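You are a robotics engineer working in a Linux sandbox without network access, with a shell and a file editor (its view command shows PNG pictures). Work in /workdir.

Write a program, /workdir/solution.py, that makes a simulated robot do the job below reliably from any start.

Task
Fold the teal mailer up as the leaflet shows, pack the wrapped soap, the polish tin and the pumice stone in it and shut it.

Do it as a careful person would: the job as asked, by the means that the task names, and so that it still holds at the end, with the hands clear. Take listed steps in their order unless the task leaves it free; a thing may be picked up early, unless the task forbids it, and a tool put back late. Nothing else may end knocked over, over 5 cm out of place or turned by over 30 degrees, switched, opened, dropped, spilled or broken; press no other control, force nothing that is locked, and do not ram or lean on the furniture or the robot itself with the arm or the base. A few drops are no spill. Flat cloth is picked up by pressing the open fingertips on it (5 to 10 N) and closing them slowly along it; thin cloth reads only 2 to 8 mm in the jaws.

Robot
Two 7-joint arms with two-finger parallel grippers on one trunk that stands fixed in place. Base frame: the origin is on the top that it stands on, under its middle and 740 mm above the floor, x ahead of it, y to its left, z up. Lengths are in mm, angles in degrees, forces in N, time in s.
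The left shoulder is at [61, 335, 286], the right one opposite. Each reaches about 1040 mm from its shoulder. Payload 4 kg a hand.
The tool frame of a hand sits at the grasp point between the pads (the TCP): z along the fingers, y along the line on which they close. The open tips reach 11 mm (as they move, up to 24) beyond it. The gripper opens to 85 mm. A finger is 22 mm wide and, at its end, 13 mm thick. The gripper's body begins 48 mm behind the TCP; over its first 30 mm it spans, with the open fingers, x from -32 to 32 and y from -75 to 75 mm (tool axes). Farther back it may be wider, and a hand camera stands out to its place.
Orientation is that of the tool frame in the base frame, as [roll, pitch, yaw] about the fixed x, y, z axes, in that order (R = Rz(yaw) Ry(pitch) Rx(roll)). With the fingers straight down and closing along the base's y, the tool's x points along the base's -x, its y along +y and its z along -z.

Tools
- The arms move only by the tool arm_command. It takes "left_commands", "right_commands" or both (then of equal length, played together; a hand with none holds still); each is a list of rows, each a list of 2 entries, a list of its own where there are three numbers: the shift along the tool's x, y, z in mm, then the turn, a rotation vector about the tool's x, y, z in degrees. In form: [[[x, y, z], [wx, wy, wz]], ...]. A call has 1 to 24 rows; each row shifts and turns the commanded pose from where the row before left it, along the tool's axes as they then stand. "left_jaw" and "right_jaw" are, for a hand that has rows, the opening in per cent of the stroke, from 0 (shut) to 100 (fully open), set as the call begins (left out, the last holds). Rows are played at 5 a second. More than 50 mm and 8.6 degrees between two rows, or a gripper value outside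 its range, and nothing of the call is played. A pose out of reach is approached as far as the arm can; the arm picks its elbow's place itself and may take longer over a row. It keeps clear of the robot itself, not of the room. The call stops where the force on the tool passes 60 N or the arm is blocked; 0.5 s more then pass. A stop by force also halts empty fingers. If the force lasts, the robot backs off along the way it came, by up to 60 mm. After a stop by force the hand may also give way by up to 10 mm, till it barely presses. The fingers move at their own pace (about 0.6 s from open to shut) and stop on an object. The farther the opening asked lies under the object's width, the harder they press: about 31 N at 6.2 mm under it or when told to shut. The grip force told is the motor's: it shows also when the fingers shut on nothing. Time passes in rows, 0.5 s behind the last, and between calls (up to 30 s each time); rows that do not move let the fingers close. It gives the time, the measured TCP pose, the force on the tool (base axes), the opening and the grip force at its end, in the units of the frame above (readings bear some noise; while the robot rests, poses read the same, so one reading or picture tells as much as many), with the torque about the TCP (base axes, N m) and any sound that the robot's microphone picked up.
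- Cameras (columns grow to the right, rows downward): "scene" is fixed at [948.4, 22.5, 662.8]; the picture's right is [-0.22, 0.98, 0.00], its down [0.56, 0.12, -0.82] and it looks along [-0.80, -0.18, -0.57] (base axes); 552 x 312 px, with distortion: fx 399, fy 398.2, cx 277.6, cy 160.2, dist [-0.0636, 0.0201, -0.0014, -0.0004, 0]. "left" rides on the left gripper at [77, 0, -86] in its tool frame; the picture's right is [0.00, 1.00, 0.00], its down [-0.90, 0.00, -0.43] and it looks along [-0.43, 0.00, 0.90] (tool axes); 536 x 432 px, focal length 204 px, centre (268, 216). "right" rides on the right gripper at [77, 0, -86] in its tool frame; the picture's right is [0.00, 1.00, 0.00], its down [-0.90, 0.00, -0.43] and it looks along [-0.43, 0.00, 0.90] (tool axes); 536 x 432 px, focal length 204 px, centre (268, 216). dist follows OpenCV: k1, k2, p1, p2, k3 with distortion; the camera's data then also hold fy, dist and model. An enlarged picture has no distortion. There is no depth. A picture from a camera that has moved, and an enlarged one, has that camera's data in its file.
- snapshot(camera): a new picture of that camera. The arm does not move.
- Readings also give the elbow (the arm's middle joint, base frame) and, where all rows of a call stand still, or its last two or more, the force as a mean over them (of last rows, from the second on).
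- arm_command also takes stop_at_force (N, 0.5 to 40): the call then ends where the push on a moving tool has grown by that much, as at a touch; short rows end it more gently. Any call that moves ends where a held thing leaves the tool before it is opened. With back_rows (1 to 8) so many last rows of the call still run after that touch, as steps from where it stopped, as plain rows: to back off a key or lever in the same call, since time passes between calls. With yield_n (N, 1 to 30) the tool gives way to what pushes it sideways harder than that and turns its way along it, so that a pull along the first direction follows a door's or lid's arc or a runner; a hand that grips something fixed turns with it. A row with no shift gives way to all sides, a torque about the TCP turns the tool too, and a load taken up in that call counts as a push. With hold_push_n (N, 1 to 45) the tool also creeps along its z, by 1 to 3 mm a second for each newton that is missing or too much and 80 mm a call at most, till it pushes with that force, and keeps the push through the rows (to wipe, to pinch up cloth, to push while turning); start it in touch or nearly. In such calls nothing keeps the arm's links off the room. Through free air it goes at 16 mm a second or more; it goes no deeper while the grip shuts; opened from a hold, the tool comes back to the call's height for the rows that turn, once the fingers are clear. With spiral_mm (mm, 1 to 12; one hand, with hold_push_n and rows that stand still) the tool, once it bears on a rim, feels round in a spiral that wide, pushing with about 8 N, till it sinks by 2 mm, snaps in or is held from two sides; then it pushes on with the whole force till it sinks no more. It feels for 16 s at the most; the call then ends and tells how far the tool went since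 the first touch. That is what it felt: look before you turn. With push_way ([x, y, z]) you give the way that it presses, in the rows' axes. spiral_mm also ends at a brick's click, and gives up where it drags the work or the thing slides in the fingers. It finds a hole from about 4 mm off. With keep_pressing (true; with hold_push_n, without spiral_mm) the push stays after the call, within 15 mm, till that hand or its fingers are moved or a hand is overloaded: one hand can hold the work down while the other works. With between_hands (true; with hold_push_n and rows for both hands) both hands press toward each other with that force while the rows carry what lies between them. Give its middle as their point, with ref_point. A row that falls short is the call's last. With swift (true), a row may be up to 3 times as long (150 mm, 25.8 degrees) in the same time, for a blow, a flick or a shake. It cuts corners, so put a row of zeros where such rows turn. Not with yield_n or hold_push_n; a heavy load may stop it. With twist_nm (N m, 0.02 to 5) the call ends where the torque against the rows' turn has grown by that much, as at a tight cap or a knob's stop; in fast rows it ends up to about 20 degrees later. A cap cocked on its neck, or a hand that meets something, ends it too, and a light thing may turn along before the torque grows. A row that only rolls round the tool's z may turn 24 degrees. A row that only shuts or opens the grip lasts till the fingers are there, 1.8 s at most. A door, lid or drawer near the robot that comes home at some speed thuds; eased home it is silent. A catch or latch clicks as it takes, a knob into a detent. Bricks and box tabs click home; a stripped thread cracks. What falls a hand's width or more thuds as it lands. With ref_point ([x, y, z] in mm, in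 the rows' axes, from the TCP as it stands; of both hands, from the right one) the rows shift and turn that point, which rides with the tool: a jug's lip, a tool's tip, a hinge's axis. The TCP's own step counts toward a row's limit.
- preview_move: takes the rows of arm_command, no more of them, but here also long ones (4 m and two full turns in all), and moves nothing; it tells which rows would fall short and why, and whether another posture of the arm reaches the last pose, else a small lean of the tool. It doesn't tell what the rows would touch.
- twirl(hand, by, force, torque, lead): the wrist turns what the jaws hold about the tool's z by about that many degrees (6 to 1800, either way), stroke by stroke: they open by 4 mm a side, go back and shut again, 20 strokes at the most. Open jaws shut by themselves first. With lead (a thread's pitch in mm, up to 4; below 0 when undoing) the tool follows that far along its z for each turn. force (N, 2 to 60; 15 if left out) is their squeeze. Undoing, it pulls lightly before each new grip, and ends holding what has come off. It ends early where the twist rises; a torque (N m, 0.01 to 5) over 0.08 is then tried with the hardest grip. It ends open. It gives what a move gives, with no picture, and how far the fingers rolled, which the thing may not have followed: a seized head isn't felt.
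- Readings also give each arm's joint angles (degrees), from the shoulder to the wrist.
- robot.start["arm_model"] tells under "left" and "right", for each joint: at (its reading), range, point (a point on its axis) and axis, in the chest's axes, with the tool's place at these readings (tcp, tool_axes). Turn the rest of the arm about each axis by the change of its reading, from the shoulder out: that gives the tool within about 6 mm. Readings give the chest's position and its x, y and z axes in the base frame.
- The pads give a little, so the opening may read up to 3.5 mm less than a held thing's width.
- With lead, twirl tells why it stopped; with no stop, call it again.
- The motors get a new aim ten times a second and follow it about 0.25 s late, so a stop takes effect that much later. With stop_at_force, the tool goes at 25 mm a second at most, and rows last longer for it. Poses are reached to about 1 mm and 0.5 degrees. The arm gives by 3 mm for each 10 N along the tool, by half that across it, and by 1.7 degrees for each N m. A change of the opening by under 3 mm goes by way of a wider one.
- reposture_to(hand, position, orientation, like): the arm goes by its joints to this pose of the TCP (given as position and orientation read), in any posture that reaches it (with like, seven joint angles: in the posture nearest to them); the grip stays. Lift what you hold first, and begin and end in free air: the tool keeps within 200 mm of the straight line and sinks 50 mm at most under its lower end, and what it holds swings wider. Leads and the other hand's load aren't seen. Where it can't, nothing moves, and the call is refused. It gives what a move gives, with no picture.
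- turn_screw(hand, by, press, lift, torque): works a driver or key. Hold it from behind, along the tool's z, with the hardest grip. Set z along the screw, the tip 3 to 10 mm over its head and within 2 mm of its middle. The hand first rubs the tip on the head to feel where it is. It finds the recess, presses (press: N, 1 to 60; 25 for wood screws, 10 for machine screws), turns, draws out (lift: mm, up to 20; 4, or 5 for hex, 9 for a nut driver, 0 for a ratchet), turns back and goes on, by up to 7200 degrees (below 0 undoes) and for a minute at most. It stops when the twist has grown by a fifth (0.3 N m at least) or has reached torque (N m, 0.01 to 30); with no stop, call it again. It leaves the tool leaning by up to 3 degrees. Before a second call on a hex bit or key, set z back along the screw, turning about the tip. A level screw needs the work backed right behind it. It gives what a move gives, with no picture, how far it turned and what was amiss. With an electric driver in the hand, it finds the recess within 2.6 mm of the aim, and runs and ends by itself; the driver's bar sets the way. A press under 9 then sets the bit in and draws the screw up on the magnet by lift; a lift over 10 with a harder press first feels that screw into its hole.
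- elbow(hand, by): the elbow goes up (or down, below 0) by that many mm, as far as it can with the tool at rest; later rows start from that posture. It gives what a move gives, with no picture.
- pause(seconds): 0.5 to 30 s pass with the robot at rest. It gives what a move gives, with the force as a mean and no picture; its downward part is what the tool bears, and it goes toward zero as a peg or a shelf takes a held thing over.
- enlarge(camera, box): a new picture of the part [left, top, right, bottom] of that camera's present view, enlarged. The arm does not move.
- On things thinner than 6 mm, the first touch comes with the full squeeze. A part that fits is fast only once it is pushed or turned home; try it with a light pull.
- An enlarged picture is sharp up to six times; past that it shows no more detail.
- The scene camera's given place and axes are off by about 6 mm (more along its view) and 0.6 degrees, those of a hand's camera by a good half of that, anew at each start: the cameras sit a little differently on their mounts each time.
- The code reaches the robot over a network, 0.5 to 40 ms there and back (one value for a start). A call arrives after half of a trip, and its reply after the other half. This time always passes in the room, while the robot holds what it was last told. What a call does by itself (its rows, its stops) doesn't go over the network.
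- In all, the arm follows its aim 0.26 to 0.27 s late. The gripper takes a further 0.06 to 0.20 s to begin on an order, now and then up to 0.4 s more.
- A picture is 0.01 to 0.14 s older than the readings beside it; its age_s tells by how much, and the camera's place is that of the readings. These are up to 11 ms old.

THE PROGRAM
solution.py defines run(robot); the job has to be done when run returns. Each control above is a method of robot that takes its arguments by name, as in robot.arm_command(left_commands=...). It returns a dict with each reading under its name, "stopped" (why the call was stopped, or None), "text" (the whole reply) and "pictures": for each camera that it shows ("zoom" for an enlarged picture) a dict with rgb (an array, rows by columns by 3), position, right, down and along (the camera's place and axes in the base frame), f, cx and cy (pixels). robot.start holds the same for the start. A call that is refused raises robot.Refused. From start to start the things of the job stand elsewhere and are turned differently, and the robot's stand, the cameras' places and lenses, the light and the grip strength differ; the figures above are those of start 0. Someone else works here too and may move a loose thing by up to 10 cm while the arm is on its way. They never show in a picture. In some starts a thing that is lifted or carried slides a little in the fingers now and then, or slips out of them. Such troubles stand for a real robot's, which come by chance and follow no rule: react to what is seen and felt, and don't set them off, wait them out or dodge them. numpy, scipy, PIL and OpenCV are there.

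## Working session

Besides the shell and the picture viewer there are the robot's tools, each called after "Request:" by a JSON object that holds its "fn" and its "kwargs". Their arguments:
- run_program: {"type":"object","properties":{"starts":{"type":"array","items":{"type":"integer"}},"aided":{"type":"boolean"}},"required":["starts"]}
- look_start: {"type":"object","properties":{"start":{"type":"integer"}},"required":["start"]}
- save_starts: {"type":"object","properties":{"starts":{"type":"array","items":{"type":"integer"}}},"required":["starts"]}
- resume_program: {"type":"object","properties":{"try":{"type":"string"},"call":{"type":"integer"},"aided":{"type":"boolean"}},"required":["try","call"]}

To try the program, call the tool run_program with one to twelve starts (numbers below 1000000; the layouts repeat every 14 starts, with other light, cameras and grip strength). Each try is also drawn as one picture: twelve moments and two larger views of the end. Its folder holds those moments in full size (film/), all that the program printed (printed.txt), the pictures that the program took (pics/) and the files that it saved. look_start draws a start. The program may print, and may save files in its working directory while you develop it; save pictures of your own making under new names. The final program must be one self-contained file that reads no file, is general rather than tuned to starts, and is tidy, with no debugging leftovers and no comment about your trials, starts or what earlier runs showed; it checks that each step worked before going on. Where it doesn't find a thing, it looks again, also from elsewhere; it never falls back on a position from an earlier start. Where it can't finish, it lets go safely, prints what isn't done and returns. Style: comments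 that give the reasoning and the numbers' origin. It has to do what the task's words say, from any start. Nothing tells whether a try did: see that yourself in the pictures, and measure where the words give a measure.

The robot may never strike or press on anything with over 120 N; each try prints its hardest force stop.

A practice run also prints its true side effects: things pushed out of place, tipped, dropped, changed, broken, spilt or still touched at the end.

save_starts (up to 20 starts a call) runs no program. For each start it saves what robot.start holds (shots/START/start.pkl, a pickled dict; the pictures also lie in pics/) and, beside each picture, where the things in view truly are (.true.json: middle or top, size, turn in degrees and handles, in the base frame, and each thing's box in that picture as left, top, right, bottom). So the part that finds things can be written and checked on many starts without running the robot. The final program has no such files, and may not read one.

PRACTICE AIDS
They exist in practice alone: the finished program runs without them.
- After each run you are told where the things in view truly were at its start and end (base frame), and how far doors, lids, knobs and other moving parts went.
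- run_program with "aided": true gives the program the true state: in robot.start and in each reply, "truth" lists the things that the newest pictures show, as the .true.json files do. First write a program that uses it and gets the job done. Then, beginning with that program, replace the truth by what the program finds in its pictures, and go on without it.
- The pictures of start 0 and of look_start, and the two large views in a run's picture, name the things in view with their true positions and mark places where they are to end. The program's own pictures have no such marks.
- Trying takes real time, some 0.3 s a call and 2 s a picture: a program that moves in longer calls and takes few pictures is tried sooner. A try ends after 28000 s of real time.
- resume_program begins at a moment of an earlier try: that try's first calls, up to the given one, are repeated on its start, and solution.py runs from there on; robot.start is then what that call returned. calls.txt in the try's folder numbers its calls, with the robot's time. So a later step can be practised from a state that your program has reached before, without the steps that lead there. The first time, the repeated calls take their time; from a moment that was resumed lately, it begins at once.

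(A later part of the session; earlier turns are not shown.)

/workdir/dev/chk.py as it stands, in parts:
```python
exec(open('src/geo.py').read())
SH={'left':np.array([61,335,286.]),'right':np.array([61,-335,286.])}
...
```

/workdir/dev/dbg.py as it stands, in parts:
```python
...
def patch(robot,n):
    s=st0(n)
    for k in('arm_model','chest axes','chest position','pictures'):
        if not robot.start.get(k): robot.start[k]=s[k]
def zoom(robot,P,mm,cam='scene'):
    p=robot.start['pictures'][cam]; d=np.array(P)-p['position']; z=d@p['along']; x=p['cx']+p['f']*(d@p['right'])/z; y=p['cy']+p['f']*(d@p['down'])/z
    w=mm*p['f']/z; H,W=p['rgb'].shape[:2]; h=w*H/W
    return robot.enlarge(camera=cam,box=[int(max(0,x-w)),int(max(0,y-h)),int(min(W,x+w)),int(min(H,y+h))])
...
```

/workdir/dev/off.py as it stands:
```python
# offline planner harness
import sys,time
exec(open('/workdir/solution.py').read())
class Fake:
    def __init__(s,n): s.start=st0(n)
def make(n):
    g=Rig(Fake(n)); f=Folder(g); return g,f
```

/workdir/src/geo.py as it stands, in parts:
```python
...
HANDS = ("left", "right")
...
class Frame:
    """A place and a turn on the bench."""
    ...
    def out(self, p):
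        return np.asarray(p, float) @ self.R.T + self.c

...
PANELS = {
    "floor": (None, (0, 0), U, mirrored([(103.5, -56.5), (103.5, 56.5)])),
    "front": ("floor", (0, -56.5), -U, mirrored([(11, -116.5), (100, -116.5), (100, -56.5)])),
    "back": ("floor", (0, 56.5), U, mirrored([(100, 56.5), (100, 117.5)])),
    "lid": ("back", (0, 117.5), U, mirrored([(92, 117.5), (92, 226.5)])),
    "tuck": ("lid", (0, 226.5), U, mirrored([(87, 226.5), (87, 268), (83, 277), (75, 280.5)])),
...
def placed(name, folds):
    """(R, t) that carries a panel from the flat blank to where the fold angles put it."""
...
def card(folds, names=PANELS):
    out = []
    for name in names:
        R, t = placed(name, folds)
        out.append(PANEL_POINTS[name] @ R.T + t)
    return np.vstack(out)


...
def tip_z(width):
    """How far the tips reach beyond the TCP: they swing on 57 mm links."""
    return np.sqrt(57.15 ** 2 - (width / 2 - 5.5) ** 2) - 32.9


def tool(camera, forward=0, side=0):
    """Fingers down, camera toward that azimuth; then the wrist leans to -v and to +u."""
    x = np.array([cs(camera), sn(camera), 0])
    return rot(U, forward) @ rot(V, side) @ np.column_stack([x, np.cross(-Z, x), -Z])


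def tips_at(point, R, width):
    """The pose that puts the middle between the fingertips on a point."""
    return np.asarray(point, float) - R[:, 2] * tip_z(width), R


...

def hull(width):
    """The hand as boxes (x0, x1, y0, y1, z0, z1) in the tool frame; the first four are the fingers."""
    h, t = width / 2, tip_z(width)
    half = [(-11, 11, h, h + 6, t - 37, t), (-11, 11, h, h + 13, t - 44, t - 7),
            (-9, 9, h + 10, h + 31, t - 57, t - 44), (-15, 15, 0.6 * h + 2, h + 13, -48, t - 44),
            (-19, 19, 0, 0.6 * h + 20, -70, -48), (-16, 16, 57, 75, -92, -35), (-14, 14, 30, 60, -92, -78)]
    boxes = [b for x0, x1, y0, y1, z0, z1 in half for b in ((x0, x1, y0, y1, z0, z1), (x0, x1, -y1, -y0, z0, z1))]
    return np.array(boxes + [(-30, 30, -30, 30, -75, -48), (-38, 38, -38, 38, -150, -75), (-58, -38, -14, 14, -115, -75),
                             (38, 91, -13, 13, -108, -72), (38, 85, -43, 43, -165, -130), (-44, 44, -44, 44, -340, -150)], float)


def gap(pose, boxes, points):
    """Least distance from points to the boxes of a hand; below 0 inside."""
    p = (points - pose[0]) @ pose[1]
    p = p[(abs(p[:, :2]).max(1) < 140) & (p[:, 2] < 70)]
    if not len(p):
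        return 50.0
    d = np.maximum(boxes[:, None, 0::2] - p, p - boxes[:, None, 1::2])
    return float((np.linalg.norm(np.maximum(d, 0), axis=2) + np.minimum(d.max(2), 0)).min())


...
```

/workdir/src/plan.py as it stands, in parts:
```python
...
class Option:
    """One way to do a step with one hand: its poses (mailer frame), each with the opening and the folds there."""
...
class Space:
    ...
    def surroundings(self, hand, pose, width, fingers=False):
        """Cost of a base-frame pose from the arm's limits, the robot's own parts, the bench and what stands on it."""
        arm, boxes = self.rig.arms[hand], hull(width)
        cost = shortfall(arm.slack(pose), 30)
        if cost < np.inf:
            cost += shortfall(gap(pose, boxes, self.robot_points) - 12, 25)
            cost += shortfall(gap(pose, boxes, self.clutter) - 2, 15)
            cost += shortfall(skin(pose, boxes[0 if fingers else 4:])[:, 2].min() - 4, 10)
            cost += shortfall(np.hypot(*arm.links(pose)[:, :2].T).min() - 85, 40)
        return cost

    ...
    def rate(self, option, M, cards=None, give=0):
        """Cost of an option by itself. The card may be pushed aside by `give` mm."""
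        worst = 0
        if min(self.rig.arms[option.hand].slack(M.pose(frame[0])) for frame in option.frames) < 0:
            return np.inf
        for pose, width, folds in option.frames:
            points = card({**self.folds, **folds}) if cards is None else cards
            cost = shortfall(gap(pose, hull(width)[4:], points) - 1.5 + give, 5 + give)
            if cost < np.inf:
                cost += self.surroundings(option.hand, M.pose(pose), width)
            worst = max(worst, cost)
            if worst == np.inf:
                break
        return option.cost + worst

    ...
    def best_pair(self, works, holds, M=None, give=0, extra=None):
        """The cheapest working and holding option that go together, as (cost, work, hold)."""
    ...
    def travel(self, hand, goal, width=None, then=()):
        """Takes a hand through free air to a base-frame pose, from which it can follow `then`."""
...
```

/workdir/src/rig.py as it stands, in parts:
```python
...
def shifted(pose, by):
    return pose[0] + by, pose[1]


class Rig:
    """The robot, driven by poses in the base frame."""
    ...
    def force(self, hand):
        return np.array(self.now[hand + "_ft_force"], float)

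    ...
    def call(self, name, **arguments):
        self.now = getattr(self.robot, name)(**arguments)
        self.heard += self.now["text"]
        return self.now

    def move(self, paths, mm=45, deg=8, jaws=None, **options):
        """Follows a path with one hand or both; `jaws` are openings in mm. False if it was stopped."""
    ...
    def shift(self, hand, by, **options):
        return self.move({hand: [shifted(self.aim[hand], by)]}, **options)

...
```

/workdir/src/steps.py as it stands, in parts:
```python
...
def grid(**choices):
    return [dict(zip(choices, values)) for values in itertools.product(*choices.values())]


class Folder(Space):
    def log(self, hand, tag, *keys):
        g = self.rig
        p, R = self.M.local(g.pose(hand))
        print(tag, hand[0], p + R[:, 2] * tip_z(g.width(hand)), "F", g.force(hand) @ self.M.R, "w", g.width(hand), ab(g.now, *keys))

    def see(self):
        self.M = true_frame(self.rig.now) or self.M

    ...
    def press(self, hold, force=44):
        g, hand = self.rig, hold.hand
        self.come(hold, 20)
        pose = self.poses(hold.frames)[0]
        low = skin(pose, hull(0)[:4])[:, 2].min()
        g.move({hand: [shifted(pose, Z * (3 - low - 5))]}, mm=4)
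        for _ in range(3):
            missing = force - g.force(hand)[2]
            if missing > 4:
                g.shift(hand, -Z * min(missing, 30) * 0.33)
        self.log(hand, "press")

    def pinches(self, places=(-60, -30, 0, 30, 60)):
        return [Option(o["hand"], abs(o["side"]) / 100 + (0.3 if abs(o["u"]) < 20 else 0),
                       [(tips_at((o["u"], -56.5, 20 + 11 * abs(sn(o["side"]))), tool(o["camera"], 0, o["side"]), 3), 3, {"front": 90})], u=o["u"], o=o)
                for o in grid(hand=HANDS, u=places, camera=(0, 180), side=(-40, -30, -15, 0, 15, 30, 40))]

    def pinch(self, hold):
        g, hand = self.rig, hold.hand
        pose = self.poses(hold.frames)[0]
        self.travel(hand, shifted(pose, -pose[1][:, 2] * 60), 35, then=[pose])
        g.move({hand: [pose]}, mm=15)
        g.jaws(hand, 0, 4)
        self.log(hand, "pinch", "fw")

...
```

View /workdir/start0/pics/000_scene.png

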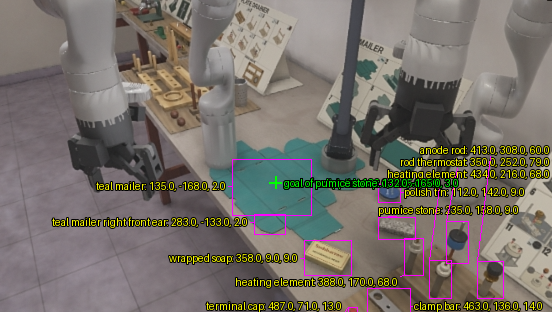

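```bash
cd /workdir; ls runs/032_start3 runs/032_start3/*/ | head -60; tail -8 runs/032_start3/calls.txt | cut -c1-200; tail -20 runs/032_start3/printed.txt; cat shots/3/pics/*scene.true.json | head -c 5000
```

```text
runs/032_start3:
calls.txt
film
film.png
pics
printed.txt
solution.py

runs/032_start3/film/:
00_88s.png
01_96s.png
02_103s.png
03_103s.png
04_109s.png
05_115s.png
06_122s.png
07_129s.png
08_135s.png
09_135s.png
10_145s.png
11_151s.png

runs/032_start3/pics/:
099_zoom.json
099_zoom.png
68 135.4 s arm_command
69 136.3 s arm_command
70 144.8 s pause
71 146.2 s arm_command
72 147.7 s arm_command
73 149.5 s arm_command
74 150.6 s arm_command
75 150.6 s enlarge
{'back': 60} l [116.3 105.6 108.9] F [0.4 1.6 0.2] w 60.9 M=[356.0, -63.0, 2.0],89.0,2 bw=55.5 l=3.0 rlw=1.1
{'back': 80} l [117.2  54.7 123.2] F [0.1 1.  1.2] w 60.9 M=[356.0, -63.0, 3.0],89.0,3 bw=71.7 l=6.0 rlw=2.9
grip l [116.4  62.3 122.9] F [-0.2  0.3  0.8] w 3.1 M=[356.0, -63.0, 5.0],89.0,6 bw=76.7 l=7.0 rlw=-1.0
back l [116.8  62.3 122.2] F [-1.2  0.6  0.6] w 3.1 M=[301.0, -63.0, 6.0],89.0,4 bw=77.6 l=7.6 rlw=-1.3
{'back': 90, 'lid': 0} l [116.7  57.  122.3] F [-0.7  2.1  1.7] w 3.1 M=[302.0, -63.0, 6.0],88.0,4 bw=81.0 l=4.9 rlw=-1.4
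press -5.1 l [116.7  57.  117.2] F [0.5 2.7 1.4] w 3.1 M=[302.0, -63.0, 3.0],88.0,2 bw=83.8 l=4.4 rlw=-1.4
press -10.3 l [116.8  56.8 114. ] F [0.2 2.1 5.3] w 3.1 M=[301.0, -63.0, 2.0],88.0,0 bw=85.7 l=4.3 rlw=-1.4
press -14.4 l [116.5  56.6 114. ] F [ 4.2  3.1 17.6] w 3.1 M=[301.0, -63.0, 2.0],88.0,0 bw=85.8 l=4.3 rlw=-1.3
100 l [116.4  44.2 113.8] F [ 3.5  2.7 18.6] w 3.1 M=[301.0, -63.0, 2.0],88.0,0 bw=97.0 l=-6.3 rlw=-1.3
110 l [116.2  33.9 111.4] F [ 1.4  1.7 18.2] w 3.1 M=[301.0, -63.0, 2.0],88.0,0 bw=106.5 l=-15.5 rlw=-1.4
120 l [115.5  22.9 106.5] F [ 0.9 -0.4 15.8] w 3.1 M=[301.0, -63.0, 2.0],88.0,0 bw=118.9 l=-28.6 rlw=-1.9
alone l [115.6  22.  105.6] F [ 0.3 -0.8 14.5] w 3.1 M=[301.0, -63.0, 2.0],88.0,0 fw=76.1 bw=120.1 l=-30.1 rlw=-2.3
130 l [115.3  13.2  99.3] F [ 0.3 -2.4 12.4] w 3.1 M=[301.0, -63.0, 2.0],88.0,0 bw=None l=-40.6 rlw=-2.3 rbe=-0.1
140 l [115.2   6.5  93.2] F [ 1.4 -0.5 17.6] w 3.1 M=[301.0, -63.0, 2.0],88.0,0 bw=None l=-48.6 rlw=-2.2 rbe=-3.7
146 l [114.8   3.6  90.3] F [ 2.9  1.7 20.7] w 3.1 M=[301.0, -63.0, 2.0],88.0,0 bw=None l=-51.4 rlw=-1.9 rbe=-9.6
150 l [114.8   1.6  87.8] F [ 2.4  2.1 23.2] w 3.1 M=[301.0, -63.0, 2.0],88.0,0 bw=None l=-54.5 rlw=-1.8 rbe=-17.3
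held l [114.9   0.   83.5] F [ 0.9 -0.7 13.8] w 3.0 M=[301.0, -63.0, 2.0],88.0,0 bw=None l=-59.7 rlw=-2.2
120 l [116.3  22.9 102.2] F [-1.  -1.9  4.5] w 3.0 M=[296.0, -62.0, 2.0],88.0,0 bw=126.2 l=-36.9 rlw=-2.0 rbe=-15.4
{'back': 90, 'lid': 0} l [116.2  56.7 123.3] F [0.6 0.7 0. ] w 3.0 M=[278.0, -60.0, 9.0],92.0,7 bw=106.6 l=-24.4 rlw=1.6 rbe=-15.4
free l [120.   57.7 237.8] F [ 0.5  0.6 -0.2] w 85.0 M=[294.0, -60.0, 2.0],85.0,0 fw=75.7 bw=83.9 l=-26.8 rlw=1.5 rbe=-15.4
{"time_s": 0.0, "things": [{"name": "teal mailer", "centre": [266.0, -64.0, 2.0], "size": [206.0, 113.0, 3.0], "yaw": 79.0, "tilt": 0, "foot_top_z": [0.0, 3.0], "box": [219, 178, 273, 212]}, {"name": "wrapped soap", "centre": [292.0, 239.0, 9.0], "size": [88.0, 50.0, 18.0], "yaw": -12.0, "tilt": 0, "foot_top_z": [0.0, 18.0], "box": [327, 162, 345, 189]}, {"name": "teal mailer inside", "top": [263.0, -63.0, 3.0], "size": [162.0, 86.0], "yaw": 79.0}, {"name": "polish tin", "centre": [206.0, 323.0, 9.0], "size": [54.0, 54.0, 18.0], "yaw": -16.0, "tilt": 0, "foot_top_z": [0.0, 18.0], "box": [343, 138, 358, 154]}, {"name": "pumice stone", "centre": [157.0, 201.0, 9.0], "size": [80.0, 36.0, 18.0], "yaw": 19.0, "tilt": 0, "foot_top_z": [0.0, 18.0], "box": [303, 132, 324, 154]}, {"name": "teal mailer right front ear", "centre": [375.0, 42.0, 2.0], "handles": [[375.0, 62.0, 2.0]], "moves": "turns", "axis": [0.98, -0.19, 0.0], "pivot": [372.0, 17.0, 2.0], "now": -0.0, "shut_open": [90.0, 0.0], "box": [281, 206, 297, 224]}, {"name": "teal mailer front wall", "centre": [352.0, -81.0, 2.0], "moves": "turns", "axis": [-0.19, -0.98, 0.0], "pivot": [322.0, -75.0, 2.0], "now": -0.0, "shut_open": [90.0, 0.0], "box": [221, 207, 283, 231]}, {"name": "teal mailer right outer wall", "centre": [292.0, 67.0, 2.0], "moves": "turns",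 "axis": [0.98, -0.19, 0.0], "pivot": [287.0, 37.0, 2.0], "now": 0.0, "shut_open": [90.0, 0.0], "box": [287, 173, 300, 206]}, {"name": "teal mailer right wall top", "centre": [299.0, 100.0, 2.0], "moves": "turns", "axis": [0.98, -0.19, 0.0], "pivot": [298.0, 97.0, 2.0], "now": 0.0, "shut_open": [90.0, 0.0], "box": [296, 174, 301, 204]}, {"name": "teal mailer right inner wall", "centre": [306.0, 133.0, 2.0], "handles": [[310.0, 155.0, 2.0]], "moves": "turns", "axis": [0.98, -0.19, 0.0], "pivot": [300.0, 104.0, 2.0], "now": 0.0, "shut_open": [90.0, 0.0], "box": [298, 173, 319, 204]}, {"name": "teal mailer right back ear", "centre": [207.0, 75.0, 2.0], "handles": [[214.0, 93.0, 2.0]], "moves": "turns", "axis": [0.98, -0.19, 0.0], "pivot": [200.0, 51.0, 2.0], "now": 0.0, "shut_open": [90.0, 0.0]}, {"name": "teal mailer back wall", "centre": [181.0, -47.0, 2.0], "moves": "turns", "axis": [0.19, 0.98, 0.0], "pivot": [211.0, -53.0, 2.0], "now": -0.0, "shut_open": [90.0, 0.0], "box": [219, 160, 258, 180]}, {"name": "teal mailer left front ear", "centre": [326.0, -203.0, 2.0], "handles": [[319.0, -222.0, 2.0]], "moves": "turns", "axis": [-0.98, 0.19, 0.0], "pivot": [333.0, -179.0, 2.0], "now": -0.0, "shut_open": [90.0, 0.0], "box": [206, 213, 222, 230]}, {"name": "terminal cap", "centre": [295.0, 395.0, 13.0], "size": [13.0, 13.0, 17.0], "yaw": 90.0, "tilt": 0, "foot_top_z": [4.0, 21.0]}, {"name": "teal mailer left outer wall", "centre": [240.0, -196.0, 2.0], "moves": "turns", "axis": [-0.98, 0.19, 0.0], "pivot": [246.0, -166.0, 2.0], "now": -0.0, "shut_open": [90.0, 0.0], "box": [201, 180, 220, 215]}, {"name": "terminal cap", "centre": [295.0, 450.0, 13.0], "size": [13.0, 13.0, 17.0], "yaw": 90.0, "tilt": 0, "foot_top_z": [4.0, 21.0]}]}
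```

View /workdir/runs/032_start3/film.png

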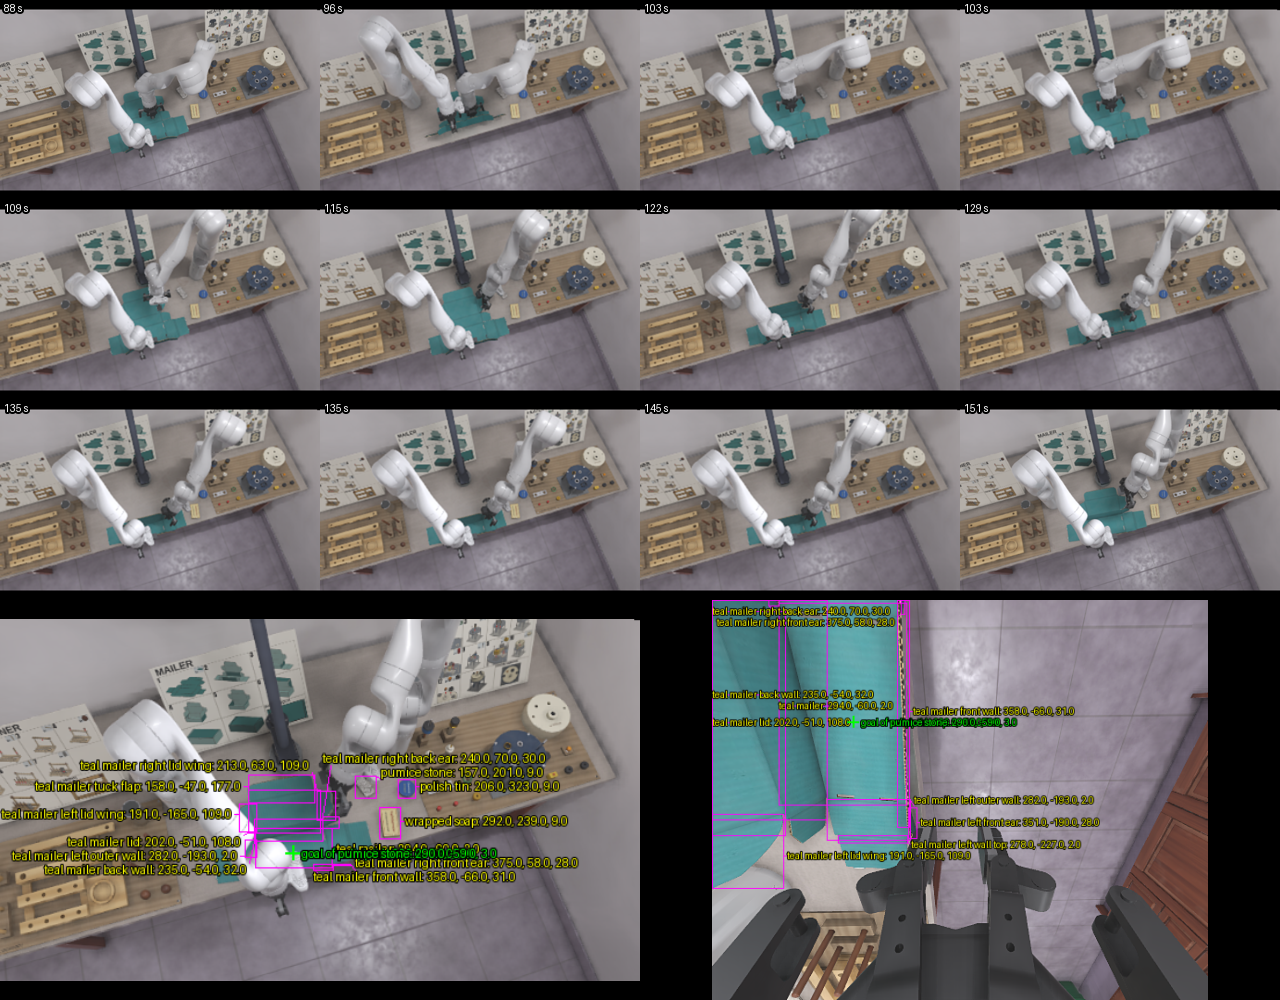

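View /workdir/runs/032_start3/pics/099_zoom.png

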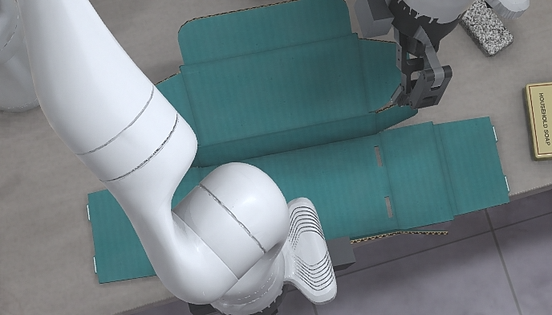

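```bash
cd /workdir; cat >> src/steps.py <<'EOF'

    # ---- ears and side walls
    def bear(self, hand, force):
        """Pushes a hand down till it bears on the bench with that force. Gives the way that it took."""
        g, way = self.rig, 0
        for _ in range(8):
            missing = force - g.force(hand)[2]
            if missing < 3:
                break
            g.shift(hand, -Z * min(missing, 30) * 0.28)
            way += min(missing, 30) * 0.28
        return way

    def ear_options(self, wall, s):
        name, options = (wall + " ear", s), []
        finger = np.array([(x, y * w, -z) for x in (-11, 11) for y in (-1, 1) for w, z in ((6, 0), (9, 20))], float)
        for o in grid(hand=HANDS, camera=(-90, -45, -135, 0, 180), side=(-15, 0, 15, 30), forward=(0, 15, 30)):
            def frame(angle, height=22, o=o):
                folds = {**self.folds, name: angle}
                Q, t = placed(name, folds)
                R = tool(o["camera"], o["forward"], s * o["side"] * np.interp(angle, (60, 150), (1, 0.5)))
                reach, normal, along = finger @ R.T, -Q[:, 2], s * Q[:, 0]
                radius = np.interp(angle, (110, 150), (52, 55)) - (reach @ along).max()
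                point = Q @ (s * (100 + radius), (56.5 + height) * (1 if wall == "back" else -1), 0) + t
                return tips_at(point - normal * (reach @ normal).min(), R, 0), 0, {name: max(angle, self.folds.get(name, 0))}
            first = self.folds.get(name, 0)
            frames = [frame(a) for a in [first - 16] + list(np.linspace(first, 172, 10))]
            options.append(Option(o["hand"], (abs(o["side"] - 10) + o["forward"]) / 100, frames, frame=frame, o=o))
        return options

    def fold_ear(self, work, name, key):
        g, hand = self.rig, work.hand
        poses = self.poses(work.frames)
        self.travel(hand, shifted(poses[0], -45 * poses[0][1][:, 2]), 0, then=poses)
        g.move({hand: poses[:1]}, mm=15)
        self.log(hand, "at", key)
        self.run(hand, work.frames[1:], mm=9, keys=[key, "fw", "bw"], parts=3)
        g.call("pause", seconds=2)
        self.log(hand, "held", key)
        self.run(hand, [work.frame(150), work.frame(125), work.frame(100, 35), work.frame(90, 62)], mm=16, keys=[key])
        self.folds[name] = 95
EOF
cat > dev/t11.py <<'EOF'
def run(robot):
    patch(robot,3); g=Rig(robot); f=Folder(g); f.M=Frame(294,-60,85); f.folds={'front':80,'back':84,'lid':-27}
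    for s in (1,-1): f.folds['front ear',s]=-13; f.folds['back ear',s]=-15
    s=1
    f.folds['front']=90
    c,w,h=f.best_pair(f.ear_options('front',s),f.pinches((-70,-50)),give=5); print(c,w.o,h.o)
    f.pinch(h); f.bear(h.hand,15); f.see(); f.log(h.hand,'bear','fw')
    f.fold_ear(w,('front ear',s),'rfe')
    c,w,h=f.best_pair(f.ear_options('back',s),[h],give=5); print(c,w.o,h.o)
    f.fold_ear(w,('back ear',s),'rbe')
    g.call('pause',seconds=3); f.log(w.hand,'end','rfe','rbe','fw','bw'); zoom(robot,f.M.out((60,0,30)),160)
EOF
./mk dev/t11.py; cat > /tmp/o.py <<'EOF'
exec(open('dev/off.py').read())
g,f=make(3); f.M=Frame(294,-60,85); f.folds={'front':90,'back':84,'lid':-27}
for s in (1,-1): f.folds['front ear',s]=-13; f.folds['back ear',s]=-15
t=time.time()
c,w,h=f.best_pair(f.ear_options('front',1),f.pinches((-70,-50)),give=5); print(c,w.o,h.o,time.time()-t)
for fr in w.frames: print(fr[0][0]+fr[0][1][:,2]*tip_z(0),fr[2])
f.folds['front ear',1]=95
c,w,h=f.best_pair(f.ear_options('back',1),[h],give=5); print(c,w.o,h.o)
for fr in w.frames: print(fr[0][0]+fr[0][1][:,2]*tip_z(0),fr[2])
EOF
python3 /tmp/o.py
```

```text
built
0.5346904510719521 {'hand': 'left', 'camera': 0, 'side': 15, 'forward': 0} {'hand': 'right', 'u': -70, 'camera': 180, 'side': 0} 7.21297812461853
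[121.3 -87.8  23.5] {('front ear', 1): -13}
[130.6 -77.7  23.5] {('front ear', 1): np.float64(-13.0)}
[136.3 -62.9  23.5] {('front ear', 1): np.float64(7.555555555555557)}
[135.5 -51.2  23.5] {('front ear', 1): np.float64(28.111111111111114)}
[133.1 -39.2  23.5] {('front ear', 1): np.float64(48.66666666666667)}
[126.2 -25.7  23.5] {('front ear', 1): np.float64(69.22222222222223)}
[112.4 -13.6  23.5] {('front ear', 1): np.float64(89.77777777777779)}
[ 98.6 -13.2  23.5] {('front ear', 1): np.float64(110.33333333333334)}
[ 83.  -16.   23.5] {('front ear', 1): np.float64(130.8888888888889)}
[ 69.  -24.4  23.5] {('front ear', 1): np.float64(151.44444444444446)}
[ 58.7 -39.   23.5] {('front ear', 1): np.float64(172.0)}
1.6355255050332418 {'hand': 'left', 'camera': -90, 'side': 30, 'forward': 30} {'hand': 'right', 'u': -70, 'camera': 180, 'side': 0}
[118.1  98.4  19.2] {('back ear', 1): -15}
[127.3  89.8  20.1] {('back ear', 1): np.float64(-15.0)}
[134.8  78.2  21.3] {('back ear', 1): np.float64(5.777777777777779)}
[134.6  63.8  22.9] {('back ear', 1): np.float64(26.555555555555557)}
[129.6  48.3  24.5] {('back ear', 1): np.float64(47.333333333333336)}
[120.8  34.9  25.9] {('back ear', 1): np.float64(68.11111111111111)}
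[107.7  28.9  26.5] {('back ear', 1): np.float64(88.88888888888889)}
[98.3 26.5 26.8] {('back ear', 1): np.float64(109.66666666666667)}
[85.2 24.9 26.9] {('back ear', 1): np.float64(130.44444444444446)}
[69.1 29.1 26.5] {('back ear', 1): np.float64(151.22222222222223)}
[54.  41.9 25.2] {('back ear', 1): np.float64(172.0)}
```

Request:
{"fn": "resume_program", "kwargs": {"try": "runs/032_start3", "call": 75, "aided": true}}

```text
start 3: the program crashed; ended at 200 s after 24 calls; force stops 0; side effects: set box front is still touched; picture: runs/033_start3/film.png
truly, at the start (base frame, mm): teal mailer middle [266.0, -64.0, 2.0], turned 79.0 degrees; wrapped soap middle [292.0, 239.0, 9.0], turned -12.0 degrees; teal mailer inside top [263.0, -63.0, 3.0], turned 79.0 degrees; polish tin middle [206.0, 323.0, 9.0], turned -16.0 degrees; pumice stone middle [157.0, 201.0, 9.0], turned 19.0 degrees; teal mailer right front ear middle [375.0, 42.0, 2.0], turned to -0.0 degrees (shut 90.0, open 0.0); teal mailer front wall middle [352.0, -81.0, 2.0], turned to -0.0 degrees (shut 90.0, open 0.0); teal mailer right outer wall middle [292.0, 67.0, 2.0], turned to 0.0 degrees (shut 90.0, open 0.0); teal mailer right wall top middle [299.0, 100.0, 2.0], turned to 0.0 degrees (shut 90.0, open 0.0); teal mailer right inner wall middle [306.0, 133.0, 2.0], turned to 0.0 degrees (shut 90.0, open 0.0); teal mailer right back ear middle [207.0, 75.0, 2.0], turned to 0.0 degrees (shut 90.0, open 0.0); teal mailer back wall middle [181.0, -47.0, 2.0], turned to -0.0 degrees (shut 90.0, open 0.0); teal mailer left front ear middle [326.0, -203.0, 2.0], turned to -0.0 degrees (shut 90.0, open 0.0); terminal cap middle [295.0, 395.0, 13.0], turned 90.0 degrees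; teal mailer left outer wall middle [240.0, -196.0, 2.0], turned to -0.0 degrees (shut 90.0, open 0.0); terminal cap middle [295.0, 450.0, 13.0], turned 90.0 degrees
truly, at the end (base frame, mm): teal mailer middle [295.0, -51.0, 2.0], turned 85.0 degrees; wrapped soap middle [292.0, 239.0, 9.0], turned -12.0 degrees; teal mailer inside top [291.0, -50.0, 3.0], turned 85.0 degrees; polish tin middle [206.0, 323.0, 9.0], turned -16.0 degrees; pumice stone middle [157.0, 201.0, 9.0], turned 19.0 degrees; teal mailer left front ear middle [345.0, -180.0, 31.0], turned to -10.0 degrees (shut 90.0, open 0.0); teal mailer right back ear middle [228.0, 80.0, 22.0], turned to -7.5 degrees (shut 90.0, open 0.0); teal mailer front wall middle [351.0, -56.0, 32.0], turned to 90.6 degrees (shut 90.0, open 0.0); teal mailer right front ear middle [335.0, 43.0, 31.0], turned to 98.2 degrees (shut 90.0, open 0.0); teal mailer right outer wall middle [307.0, 83.0, 2.0], turned to 0.1 degrees (shut 90.0, open 0.0); teal mailer left outer wall middle [284.0, -184.0, 2.0], turned to 0.8 degrees (shut 90.0, open 0.0); teal mailer right wall top middle [310.0, 117.0, 2.0], turned to -0.0 degrees (shut 90.0, open 0.0); teal mailer left wall top middle [281.0, -218.0, 3.0], turned to 0.3 degrees (shut 90.0, open 0.0); teal mailer right inner wall middle [313.0, 150.0, 2.0], turned to -0.0 degrees (shut 90.0, open 0.0); teal mailer right lid wing middle [158.0, 76.0, 69.0], turned to 1.2 degrees (shut 90.0, open 0.0); teal mailer back wall middle [219.0, -44.0, 26.0], turned to 48.8 degrees (shut 90.0, open 0.0)
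truly, parts that move: teal mailer right front ear turns from 90 (shut) to 0 (open) degrees: -0 at the start, -15 to 172 on the way, 98.2 at the end; teal mailer front wall turns from 90 (shut) to 0 (open) degrees: -0 at the start, -0 to 96.1 on the way, 90.6 at the end; teal mailer right outer wall turns from 90 (shut) to 0 (open) degrees: 0 at the start, 0 to 0.5 on the way, 0.1 at the end; teal mailer right wall top turns from 90 (shut) to 0 (open) degrees: 0 at the start, 0 to 0 on the way, -0 at the end; teal mailer right inner wall turns from 90 (shut) to 0 (open) degrees: 0 at the start, 0 to 0 on the way, -0 at the end; teal mailer right back ear turns from 90 (shut) to 0 (open) degrees: 0 at the start, -30.2 to 0.5 on the way, -7.5 at the end; teal mailer back wall turns from 90 (shut) to 0 (open) degrees: -0 at the start, -0 to 124.4 on the way, 48.8 at the end; teal mailer left front ear turns from 90 (shut) to 0 (open) degrees: -0 at the start, -12.7 to -0 on the way, -10 at the end
.1] F [ 0.5  3.  12.9] w 2.8 M=[291.0, -50.0, 2.0],85.0,0 fw=89.3
at l [121.3 -87.1  21.3] F [0.2 0.2 0.6] w 0.0 M=[292.0, -50.0, 2.0],85.0,0 rfe=-15.0
{('front ear', 1): np.float64(48.66666666666667)} l [133.8 -37.6  21.6] F [ 1.2  0.5 -0.3] w 0.0 M=[290.0, -51.0, 2.0],86.0,0 rfe=50.2 fw=89.3 bw=None
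{('front ear', 1): np.float64(110.33333333333334)} l [ 98.5 -11.6  22. ] F [0.6 1.1 0.8] w 0.0 M=[292.0, -50.0, 2.0],85.0,0 rfe=110.6 fw=89.4 bw=74.6
{('front ear', 1): np.float64(172.0)} l [ 61.6 -36.2  20.9] F [4.5 3.9 1. ] w 0.0 M=[304.0, -47.0, 2.0],79.0,0 rfe=172.0 fw=89.5 bw=74.6
held l [ 61.4 -36.6  20.9] F [3.8 3.1 0. ] w 0.0 M=[305.0, -47.0, 2.0],79.0,0 rfe=172.0
{('front ear', 1): 90} l [114.1 -11.6  60.8] F [-0.6 -0.2 -0.2] w 0.0 M=[295.0, -50.0, 2.0],85.0,0 rfe=98.3
1.6355255050332418 {'hand': 'left', 'camera': -90, 'side': 30, 'forward': 30} {'hand': 'right', 'u': -70, 'camera': 180, 'side': 0}
at l [124.4  94.9  24.1] F [16.8 -8.1 18.4] w 0.0 M=[293.0, -52.0, 4.0],86.0,2 rbe=-11.5
{('back ear', 1): np.float64(47.333333333333336)} l [130.7  49.2  22.9] F [-0.4  0.7 -0.6] w 0.0 M=[295.0, -51.0, 2.0],85.0,0 rbe=-6.3 fw=90.3 bw=None
{('back ear', 1): np.float64(109.66666666666667)} l [99.1 26.9 25. ] F [-0.2 -0.3  0.7] w 0.0 M=[296.0, -51.0, 2.0],85.0,0 rbe=-6.4 fw=90.4 bw=48.1
{('back ear', 1): np.float64(172.0)} l [55.6 43.  23.3] F [-0.1 -0.5 -0.1] w 0.0 M=[296.0, -51.0, 2.0],85.0,0 rbe=-6.7 fw=90.4 bw=48.3
held l [55.7 43.  23.4] F [-0.1 -0.2  0.9] w 0.0 M=[295.0, -51.0, 2.0],85.0,0 rbe=-7.3
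{('back ear', 1): 90} l [107.7  33.4  65.7] F [-1.   0.4  0.5] w 0.0 M=[295.0, -51.0, 2.0],85.0,0 rbe=-7.5
end l [107.6  33.5  65.4] F [ 0.4 -0.5  0.4] w 0.0 M=[295.0, -51.0, 2.0],85.0,0 rfe=98.2 rbe=-7.5 fw=90.6 bw=48.8
Traceback (most recent call last):
  File "solution.py", line 767, in run
    g.call('pause',seconds=3); f.log(w.hand,'end','rfe','rbe','fw','bw'); zoom(robot,f.M.out((60,0,30)),160)
                                                                          ~~~~^^^^^^^^^^^^^^^^^^^^^^^^^^^^^^
  File "solution.py", line 547, in zoom
    p=robot.start['pictures'][cam]; d=np.array(P)-p['position']; z=d@p['along']; x=p['cx']+p['f']*(d@p['right'])/z; y=p['cy']+p['f']*(d@p['down'])/z
      ~~~~~~~~~~~~~~~~~~~~~~~^^^^^
KeyError: 'scene'
```

```bash
cd /workdir; head -8 runs/033_start3/printed.txt; cat runs/033_start3/calls.txt | tail -26 | cut -c1-100
```

```text
0.5346904510719521 {'hand': 'left', 'camera': 0, 'side': 15, 'forward': 0} {'hand': 'right', 'u': -70, 'camera': 180, 'side': 0}
pinch r [-69.7 -53.   25.1] F [ 1.   2.5 11.4] w 2.8 M=[291.0, -50.0, 2.0],85.0,0 fw=89.3
bear r [-79.5 -57.   25.1] F [ 0.5  3.  12.9] w 2.8 M=[291.0, -50.0, 2.0],85.0,0 fw=89.3
at l [121.3 -87.1  21.3] F [0.2 0.2 0.6] w 0.0 M=[292.0, -50.0, 2.0],85.0,0 rfe=-15.0
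{('front ear', 1): np.float64(48.66666666666667)} l [133.8 -37.6  21.6] F [ 1.2  0.5 -0.3] w 0.0 M=[290.0, -51.0, 2.0],86.0,0 rfe=50.2 fw=89.3 bw=None
{('front ear', 1): np.float64(110.33333333333334)} l [ 98.5 -11.6  22. ] F [0.6 1.1 0.8] w 0.0 M=[292.0, -50.0, 2.0],85.0,0 rfe=110.6 fw=89.4 bw=74.6
{('front ear', 1): np.float64(172.0)} l [ 61.6 -36.2  20.9] F [4.5 3.9 1. ] w 0.0 M=[304.0, -47.0, 2.0],79.0,0 rfe=172.0 fw=89.5 bw=74.6
held l [ 61.4 -36.6  20.9] F [3.8 3.1 0. ] w 0.0 M=[305.0, -47.0, 2.0],79.0,0 rfe=172.0
74 150.6 s arm_command
75 150.6 s enlarge
76 156.2 s preview_move
77 161.8 s arm_command
78 162.7 s arm_command
79 163.4 s arm_command
80 164.8 s arm_command
81 166.5 s arm_command
82 167.2 s arm_command
83 167.3 s preview_move
84 169.0 s arm_command
85 170.1 s arm_command
86 172.2 s arm_command
87 174.2 s arm_command
88 175.9 s arm_command
89 178.4 s pause
90 180.6 s arm_command
91 181.8 s preview_move
92 184.6 s arm_command
93 185.7 s arm_command
94 187.8 s arm_command
95 189.6 s arm_command
96 191.5 s arm_command
97 194.0 s pause
98 196.2 s arm_command
99 199.7 s pause
```

View /workdir/runs/033_start3/film.png

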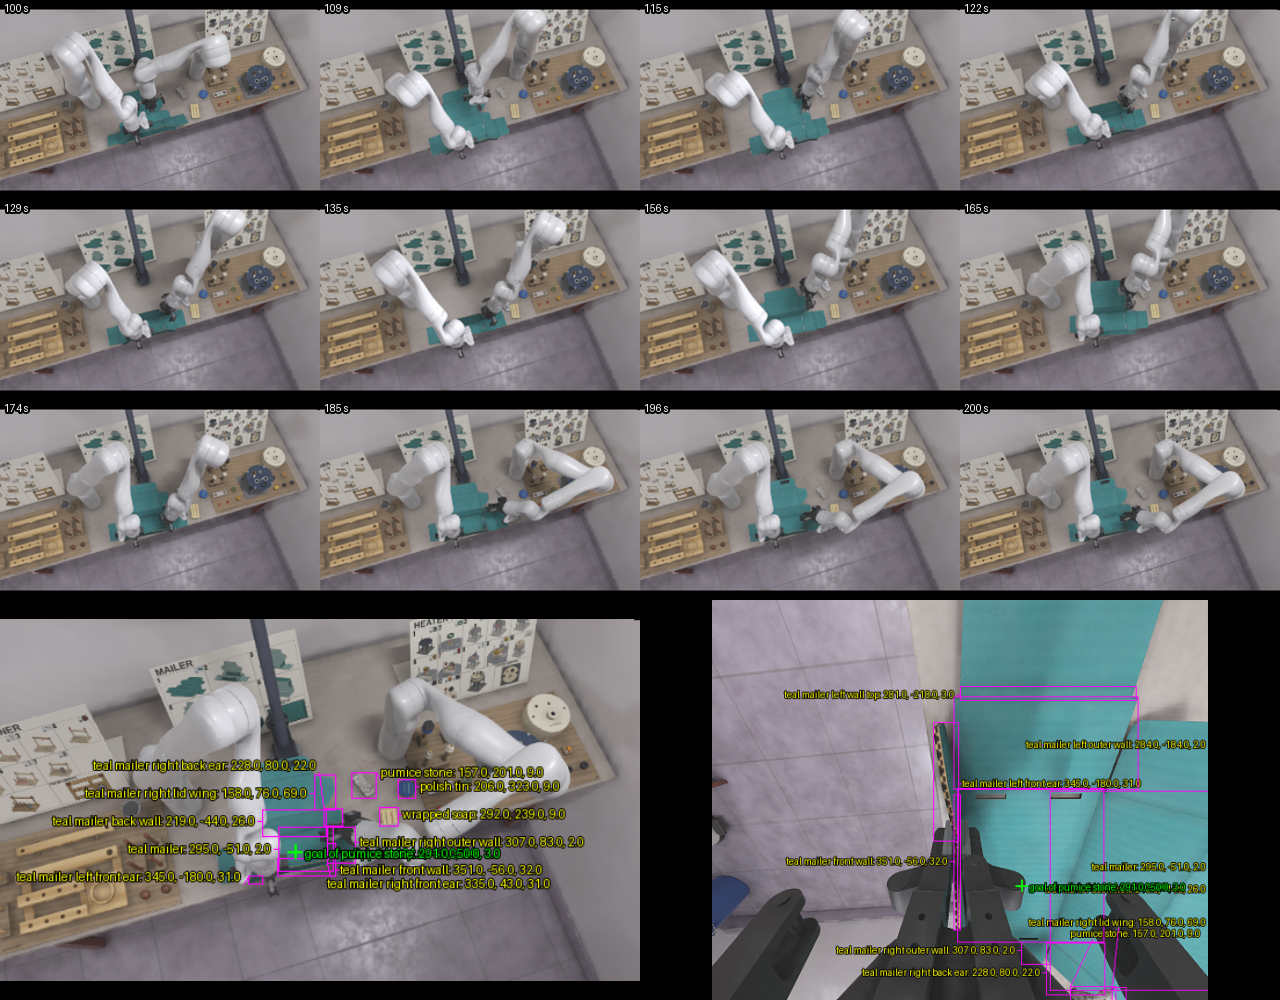

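```bash
cd /workdir; ls runs/033_start3/film; python3 - <<'EOF'
from PIL import Image
import glob
fs=sorted(glob.glob('runs/033_start3/film/*'))
ims=[Image.open(fs[i]) for i in (6,7,8,9)]
print(ims[0].size)
w,h=ims[0].size
out=Image.new('RGB',(1200,900))
for i,im in enumerate(ims):
    out.paste(im.crop((int(w*.3),int(h*.3),int(w*.68),int(h*.3+w*.38*.75))).resize((600,450),Image.LANCZOS),((i%2)*600,(i//2)*450))
out.save('pics/m.png')
EOF
```

```text
00_100s.png
01_109s.png
02_115s.png
03_122s.png
04_129s.png
05_135s.png
06_156s.png
07_165s.png
08_174s.png
09_185s.png
10_196s.png
11_200s.png
(640, 400)
```

View /workdir/pics/m.png

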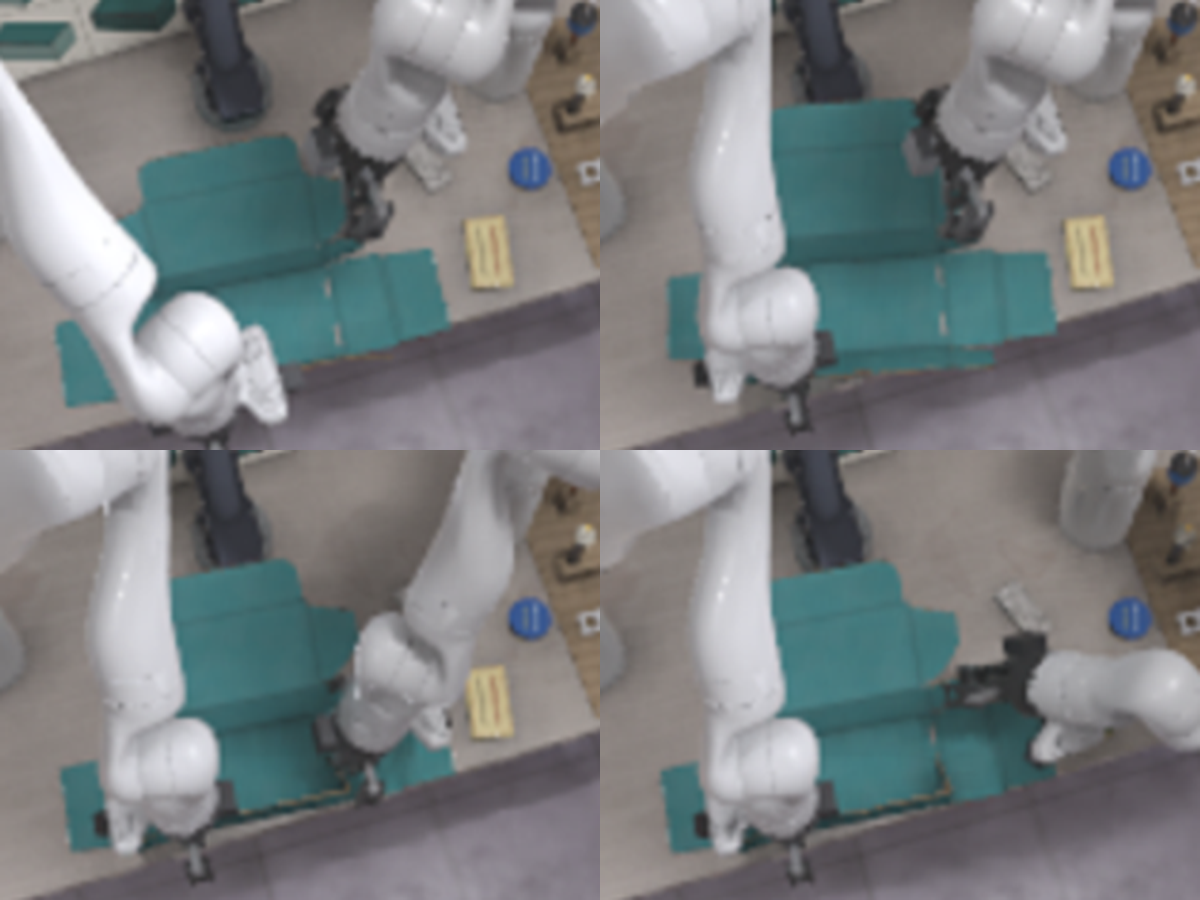

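```bash
cd /workdir; python3 - <<'EOF'
import re
s=open('src/geo.py').read()
old=s[s.index('def hull(width):'):s.index('def gap(')]
new='''FINGERS = 8  # so many of the hull's boxes are the fingers


def hull(width):
    """The hand as boxes (x0, x1, y0, y1, z0, z1) in the tool frame. A finger's back slopes by 22 degrees."""
    h, t = width / 2, tip_z(width)
    half = [(-11, 11, h, h + 6, t - 37, t), (-11, 11, h, h + 15, t - 44, t - 7),
            (-11, 11, h, h + 21, t - 44, t - 20), (-11, 11, h, h + 27, t - 44, t - 33),
            (-11, 11, h + 10, h + 31, t - 57, t - 44), (-15, 15, 0.6 * h + 2, h + 13, -48, t - 44),
            (-19, 19, 0, 0.6 * h + 20, -70, -48), (-16, 16, 57, 75, -92, -35), (-14, 14, 30, 60, -92, -78)]
    boxes = [b for x0, x1, y0, y1, z0, z1 in half for b in ((x0, x1, y0, y1, z0, z1), (x0, x1, -y1, -y0, z0, z1))]
    return np.array(boxes + [(-30, 30, -30, 30, -75, -48), (-38, 38, -38, 38, -150, -75), (-58, -38, -14, 14, -115, -75),
                             (38, 91, -13, 13, -108, -72), (38, 85, -43, 43, -165, -130), (-44, 44, -44, 44, -340, -150)], float)


# The edges of one finger, from the tip of its pad's face; it lies toward +y.
FINGER = np.array([(x, y, -z) for x in (-11, -4, 4, 11) for z in np.arange(0, 52, 3.5)
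                   for y in (0, np.interp(z, (0, 7, 51), (6.5, 13, 31)))])
SHUT = np.vstack([FINGER, FINGER * (1, -1, 1)])


def touching(name, folds, at, R, shape):
    """Where a shape that is turned by R just touches a panel's outer face, opposite the blank's point `at`."""
    Q, t = placed(name, folds)
    local = shape @ R.T @ Q
    outline = np.array(PANELS[name][3], np.float32)
    depth = np.array([cv2.pointPolygonTest(outline, (float(u), float(v)), True) for u, v in local[:, :2] + at])
    return Q @ (*at, -local[depth >= min(-1, depth.max()), 2].max()) + t


'''
s=s.replace(old,new); open('src/geo.py','w').write(s)
s=open('src/plan.py').read()
s=s.replace("boxes[0 if fingers else 4:]","boxes[0 if fingers else FINGERS:]").replace("hull(width)[4:]","hull(width)[FINGERS:]"); open('src/plan.py','w').write(s)
s=open('src/steps.py').read()
s=s.replace("hull(0)[:4]","hull(0)[:FINGERS]")
s=s.replace("-56.5, 20 + 11 * abs","-56.5, 26 + 11 * abs").replace("* 60), 35, then=[pose])","* 55), 60, then=[pose])")
s=s[:s.index("    def ear_options")]+'''    def ear_options(self, wall, s):
        name, options = (wall + " ear", s), []
        first, back = self.folds.get(name, 0), wall == "back"
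        choices = grid(hand=HANDS, turn=(0, 30) if back else (90, -90), side=(25, 40) if back else (0, 15), last=(0, 15), forward=(5, 20) if back else (0, -10))
        for o in choices:
            def frame(angle, height=12, o=o):
                camera = -np.interp(angle, (0, 100), (o["turn"], 90 if back else o["turn"]))
                R = tool(90 + s * (camera - 90), np.interp(angle, (10, 90, 150), (0, 20 * back, o["forward"])),
                         s * np.interp(angle, (10, 90, 150), (o["side"], 0, o["last"])))
                radius = np.interp(angle, (0, 60, 150), (36, 37, 40))
                at = s * (100 + radius), (56.5 + height) * (1 if back else -1)
                tip = touching(name, {**self.folds, name: angle}, at, R, SHUT)
                return tips_at(tip + Z * max(0, 7 - (tip + SHUT @ R.T)[:, 2].min()), R, 0), 0, {name: max(angle, first)}
            frames = [frame(a) for a in [first - 20] + list(np.linspace(first, 166, 10))]
            options.append(Option(o["hand"], (o["side"] + o["last"] + abs(o["forward"])) / 100, frames, frame=frame, o=o))
        return options

    def fold_ear(self, work, name, key):
        g, hand = self.rig, work.hand
        poses = self.poses(work.frames)
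        outward = self.M.R @ U * name[1]
        before = shifted(poses[0], 32 * outward + 8 * Z)
        self.travel(hand, before, 0, then=poses)
        g.move({hand: poses[:1]}, mm=15)
        self.log(hand, "at", key, "bw")
        self.run(hand, work.frames[1:], mm=10, keys=[key, "fw", "bw"], parts=3)
        g.call("pause", seconds=2)
        self.log(hand, "held", key)
        self.run(hand, [work.frame(150), work.frame(125), work.frame(100), work.frame(80)], mm=16, deg=8, keys=[key, "bw"])
        g.shift(hand, 30 * outward + 20 * Z, mm=15)
        self.folds[name] = 95
'''
open('src/steps.py','w').write(s)
EOF
cat > /tmp/o.py <<'EOF'
exec(open('dev/off.py').read())
g,f=make(3); f.M=Frame(294,-60,85); f.folds={'front':90,'back':82,'lid':-27}
for s in (1,-1): f.folds['front ear',s]=-13; f.folds['back ear',s]=-15
t=time.time()
c,w,h=f.best_pair(f.ear_options('front',1),f.pinches((-70,-50)),give=5); print(c,w.o,h.o,time.time()-t)
for fr in w.frames: print(fr[0][0]+fr[0][1][:,2]*tip_z(0),fr[2])
f.folds['front ear',1]=95
c,w,h=f.best_pair(f.ear_options('back',1),[h],give=5); print(c,w.o,h.o)
for fr in w.frames: print(fr[0][0]+fr[0][1][:,2]*tip_z(0),fr[2], gap(fr[0],hull(0)[8:],card({**f.folds,**fr[2]})))
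EOF
./mk dev/t11.py; python3 /tmp/o.py
```

```text
built
0.5725 {'hand': 'left', 'turn': 90, 'side': 0, 'last': 15, 'forward': 0} {'hand': 'right', 'u': -70, 'camera': 180, 'side': 0} 2.086703062057495
[117.5 -95.6  13.5] {('front ear', 1): -13}
[131.4 -80.6  13.5] {('front ear', 1): np.float64(-13.0)}
[137.8 -67.9  13.5] {('front ear', 1): np.float64(6.888888888888889)}
[143.5 -61.7  13.5] {('front ear', 1): np.float64(26.77777777777778)}
[146.3 -49.6  13.5] {('front ear', 1): np.float64(46.66666666666667)}
[142.  -34.1  13.5] {('front ear', 1): np.float64(66.55555555555556)}
[130.4 -20.4  13.5] {('front ear', 1): np.float64(86.44444444444444)}
[113.7 -12.3  13.5] {('front ear', 1): np.float64(106.33333333333334)}
[ 94.9 -11.7  13.5] {('front ear', 1): np.float64(126.22222222222223)}
[ 77.2 -18.9  13.5] {('front ear', 1): np.float64(146.11111111111111)}
[ 64.9 -31.9  13.5] {('front ear', 1): np.float64(166.0)}Traceback (most recent call last):
  File "/tmp/o.py", line 8, in <module>
    c,w,h=f.best_pair(f.ear_options('back',1),[h],give=5); print(c,w.o,h.o)
                                                                   ^^^
AttributeError: 'NoneType' object has no attribute 'o'
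```

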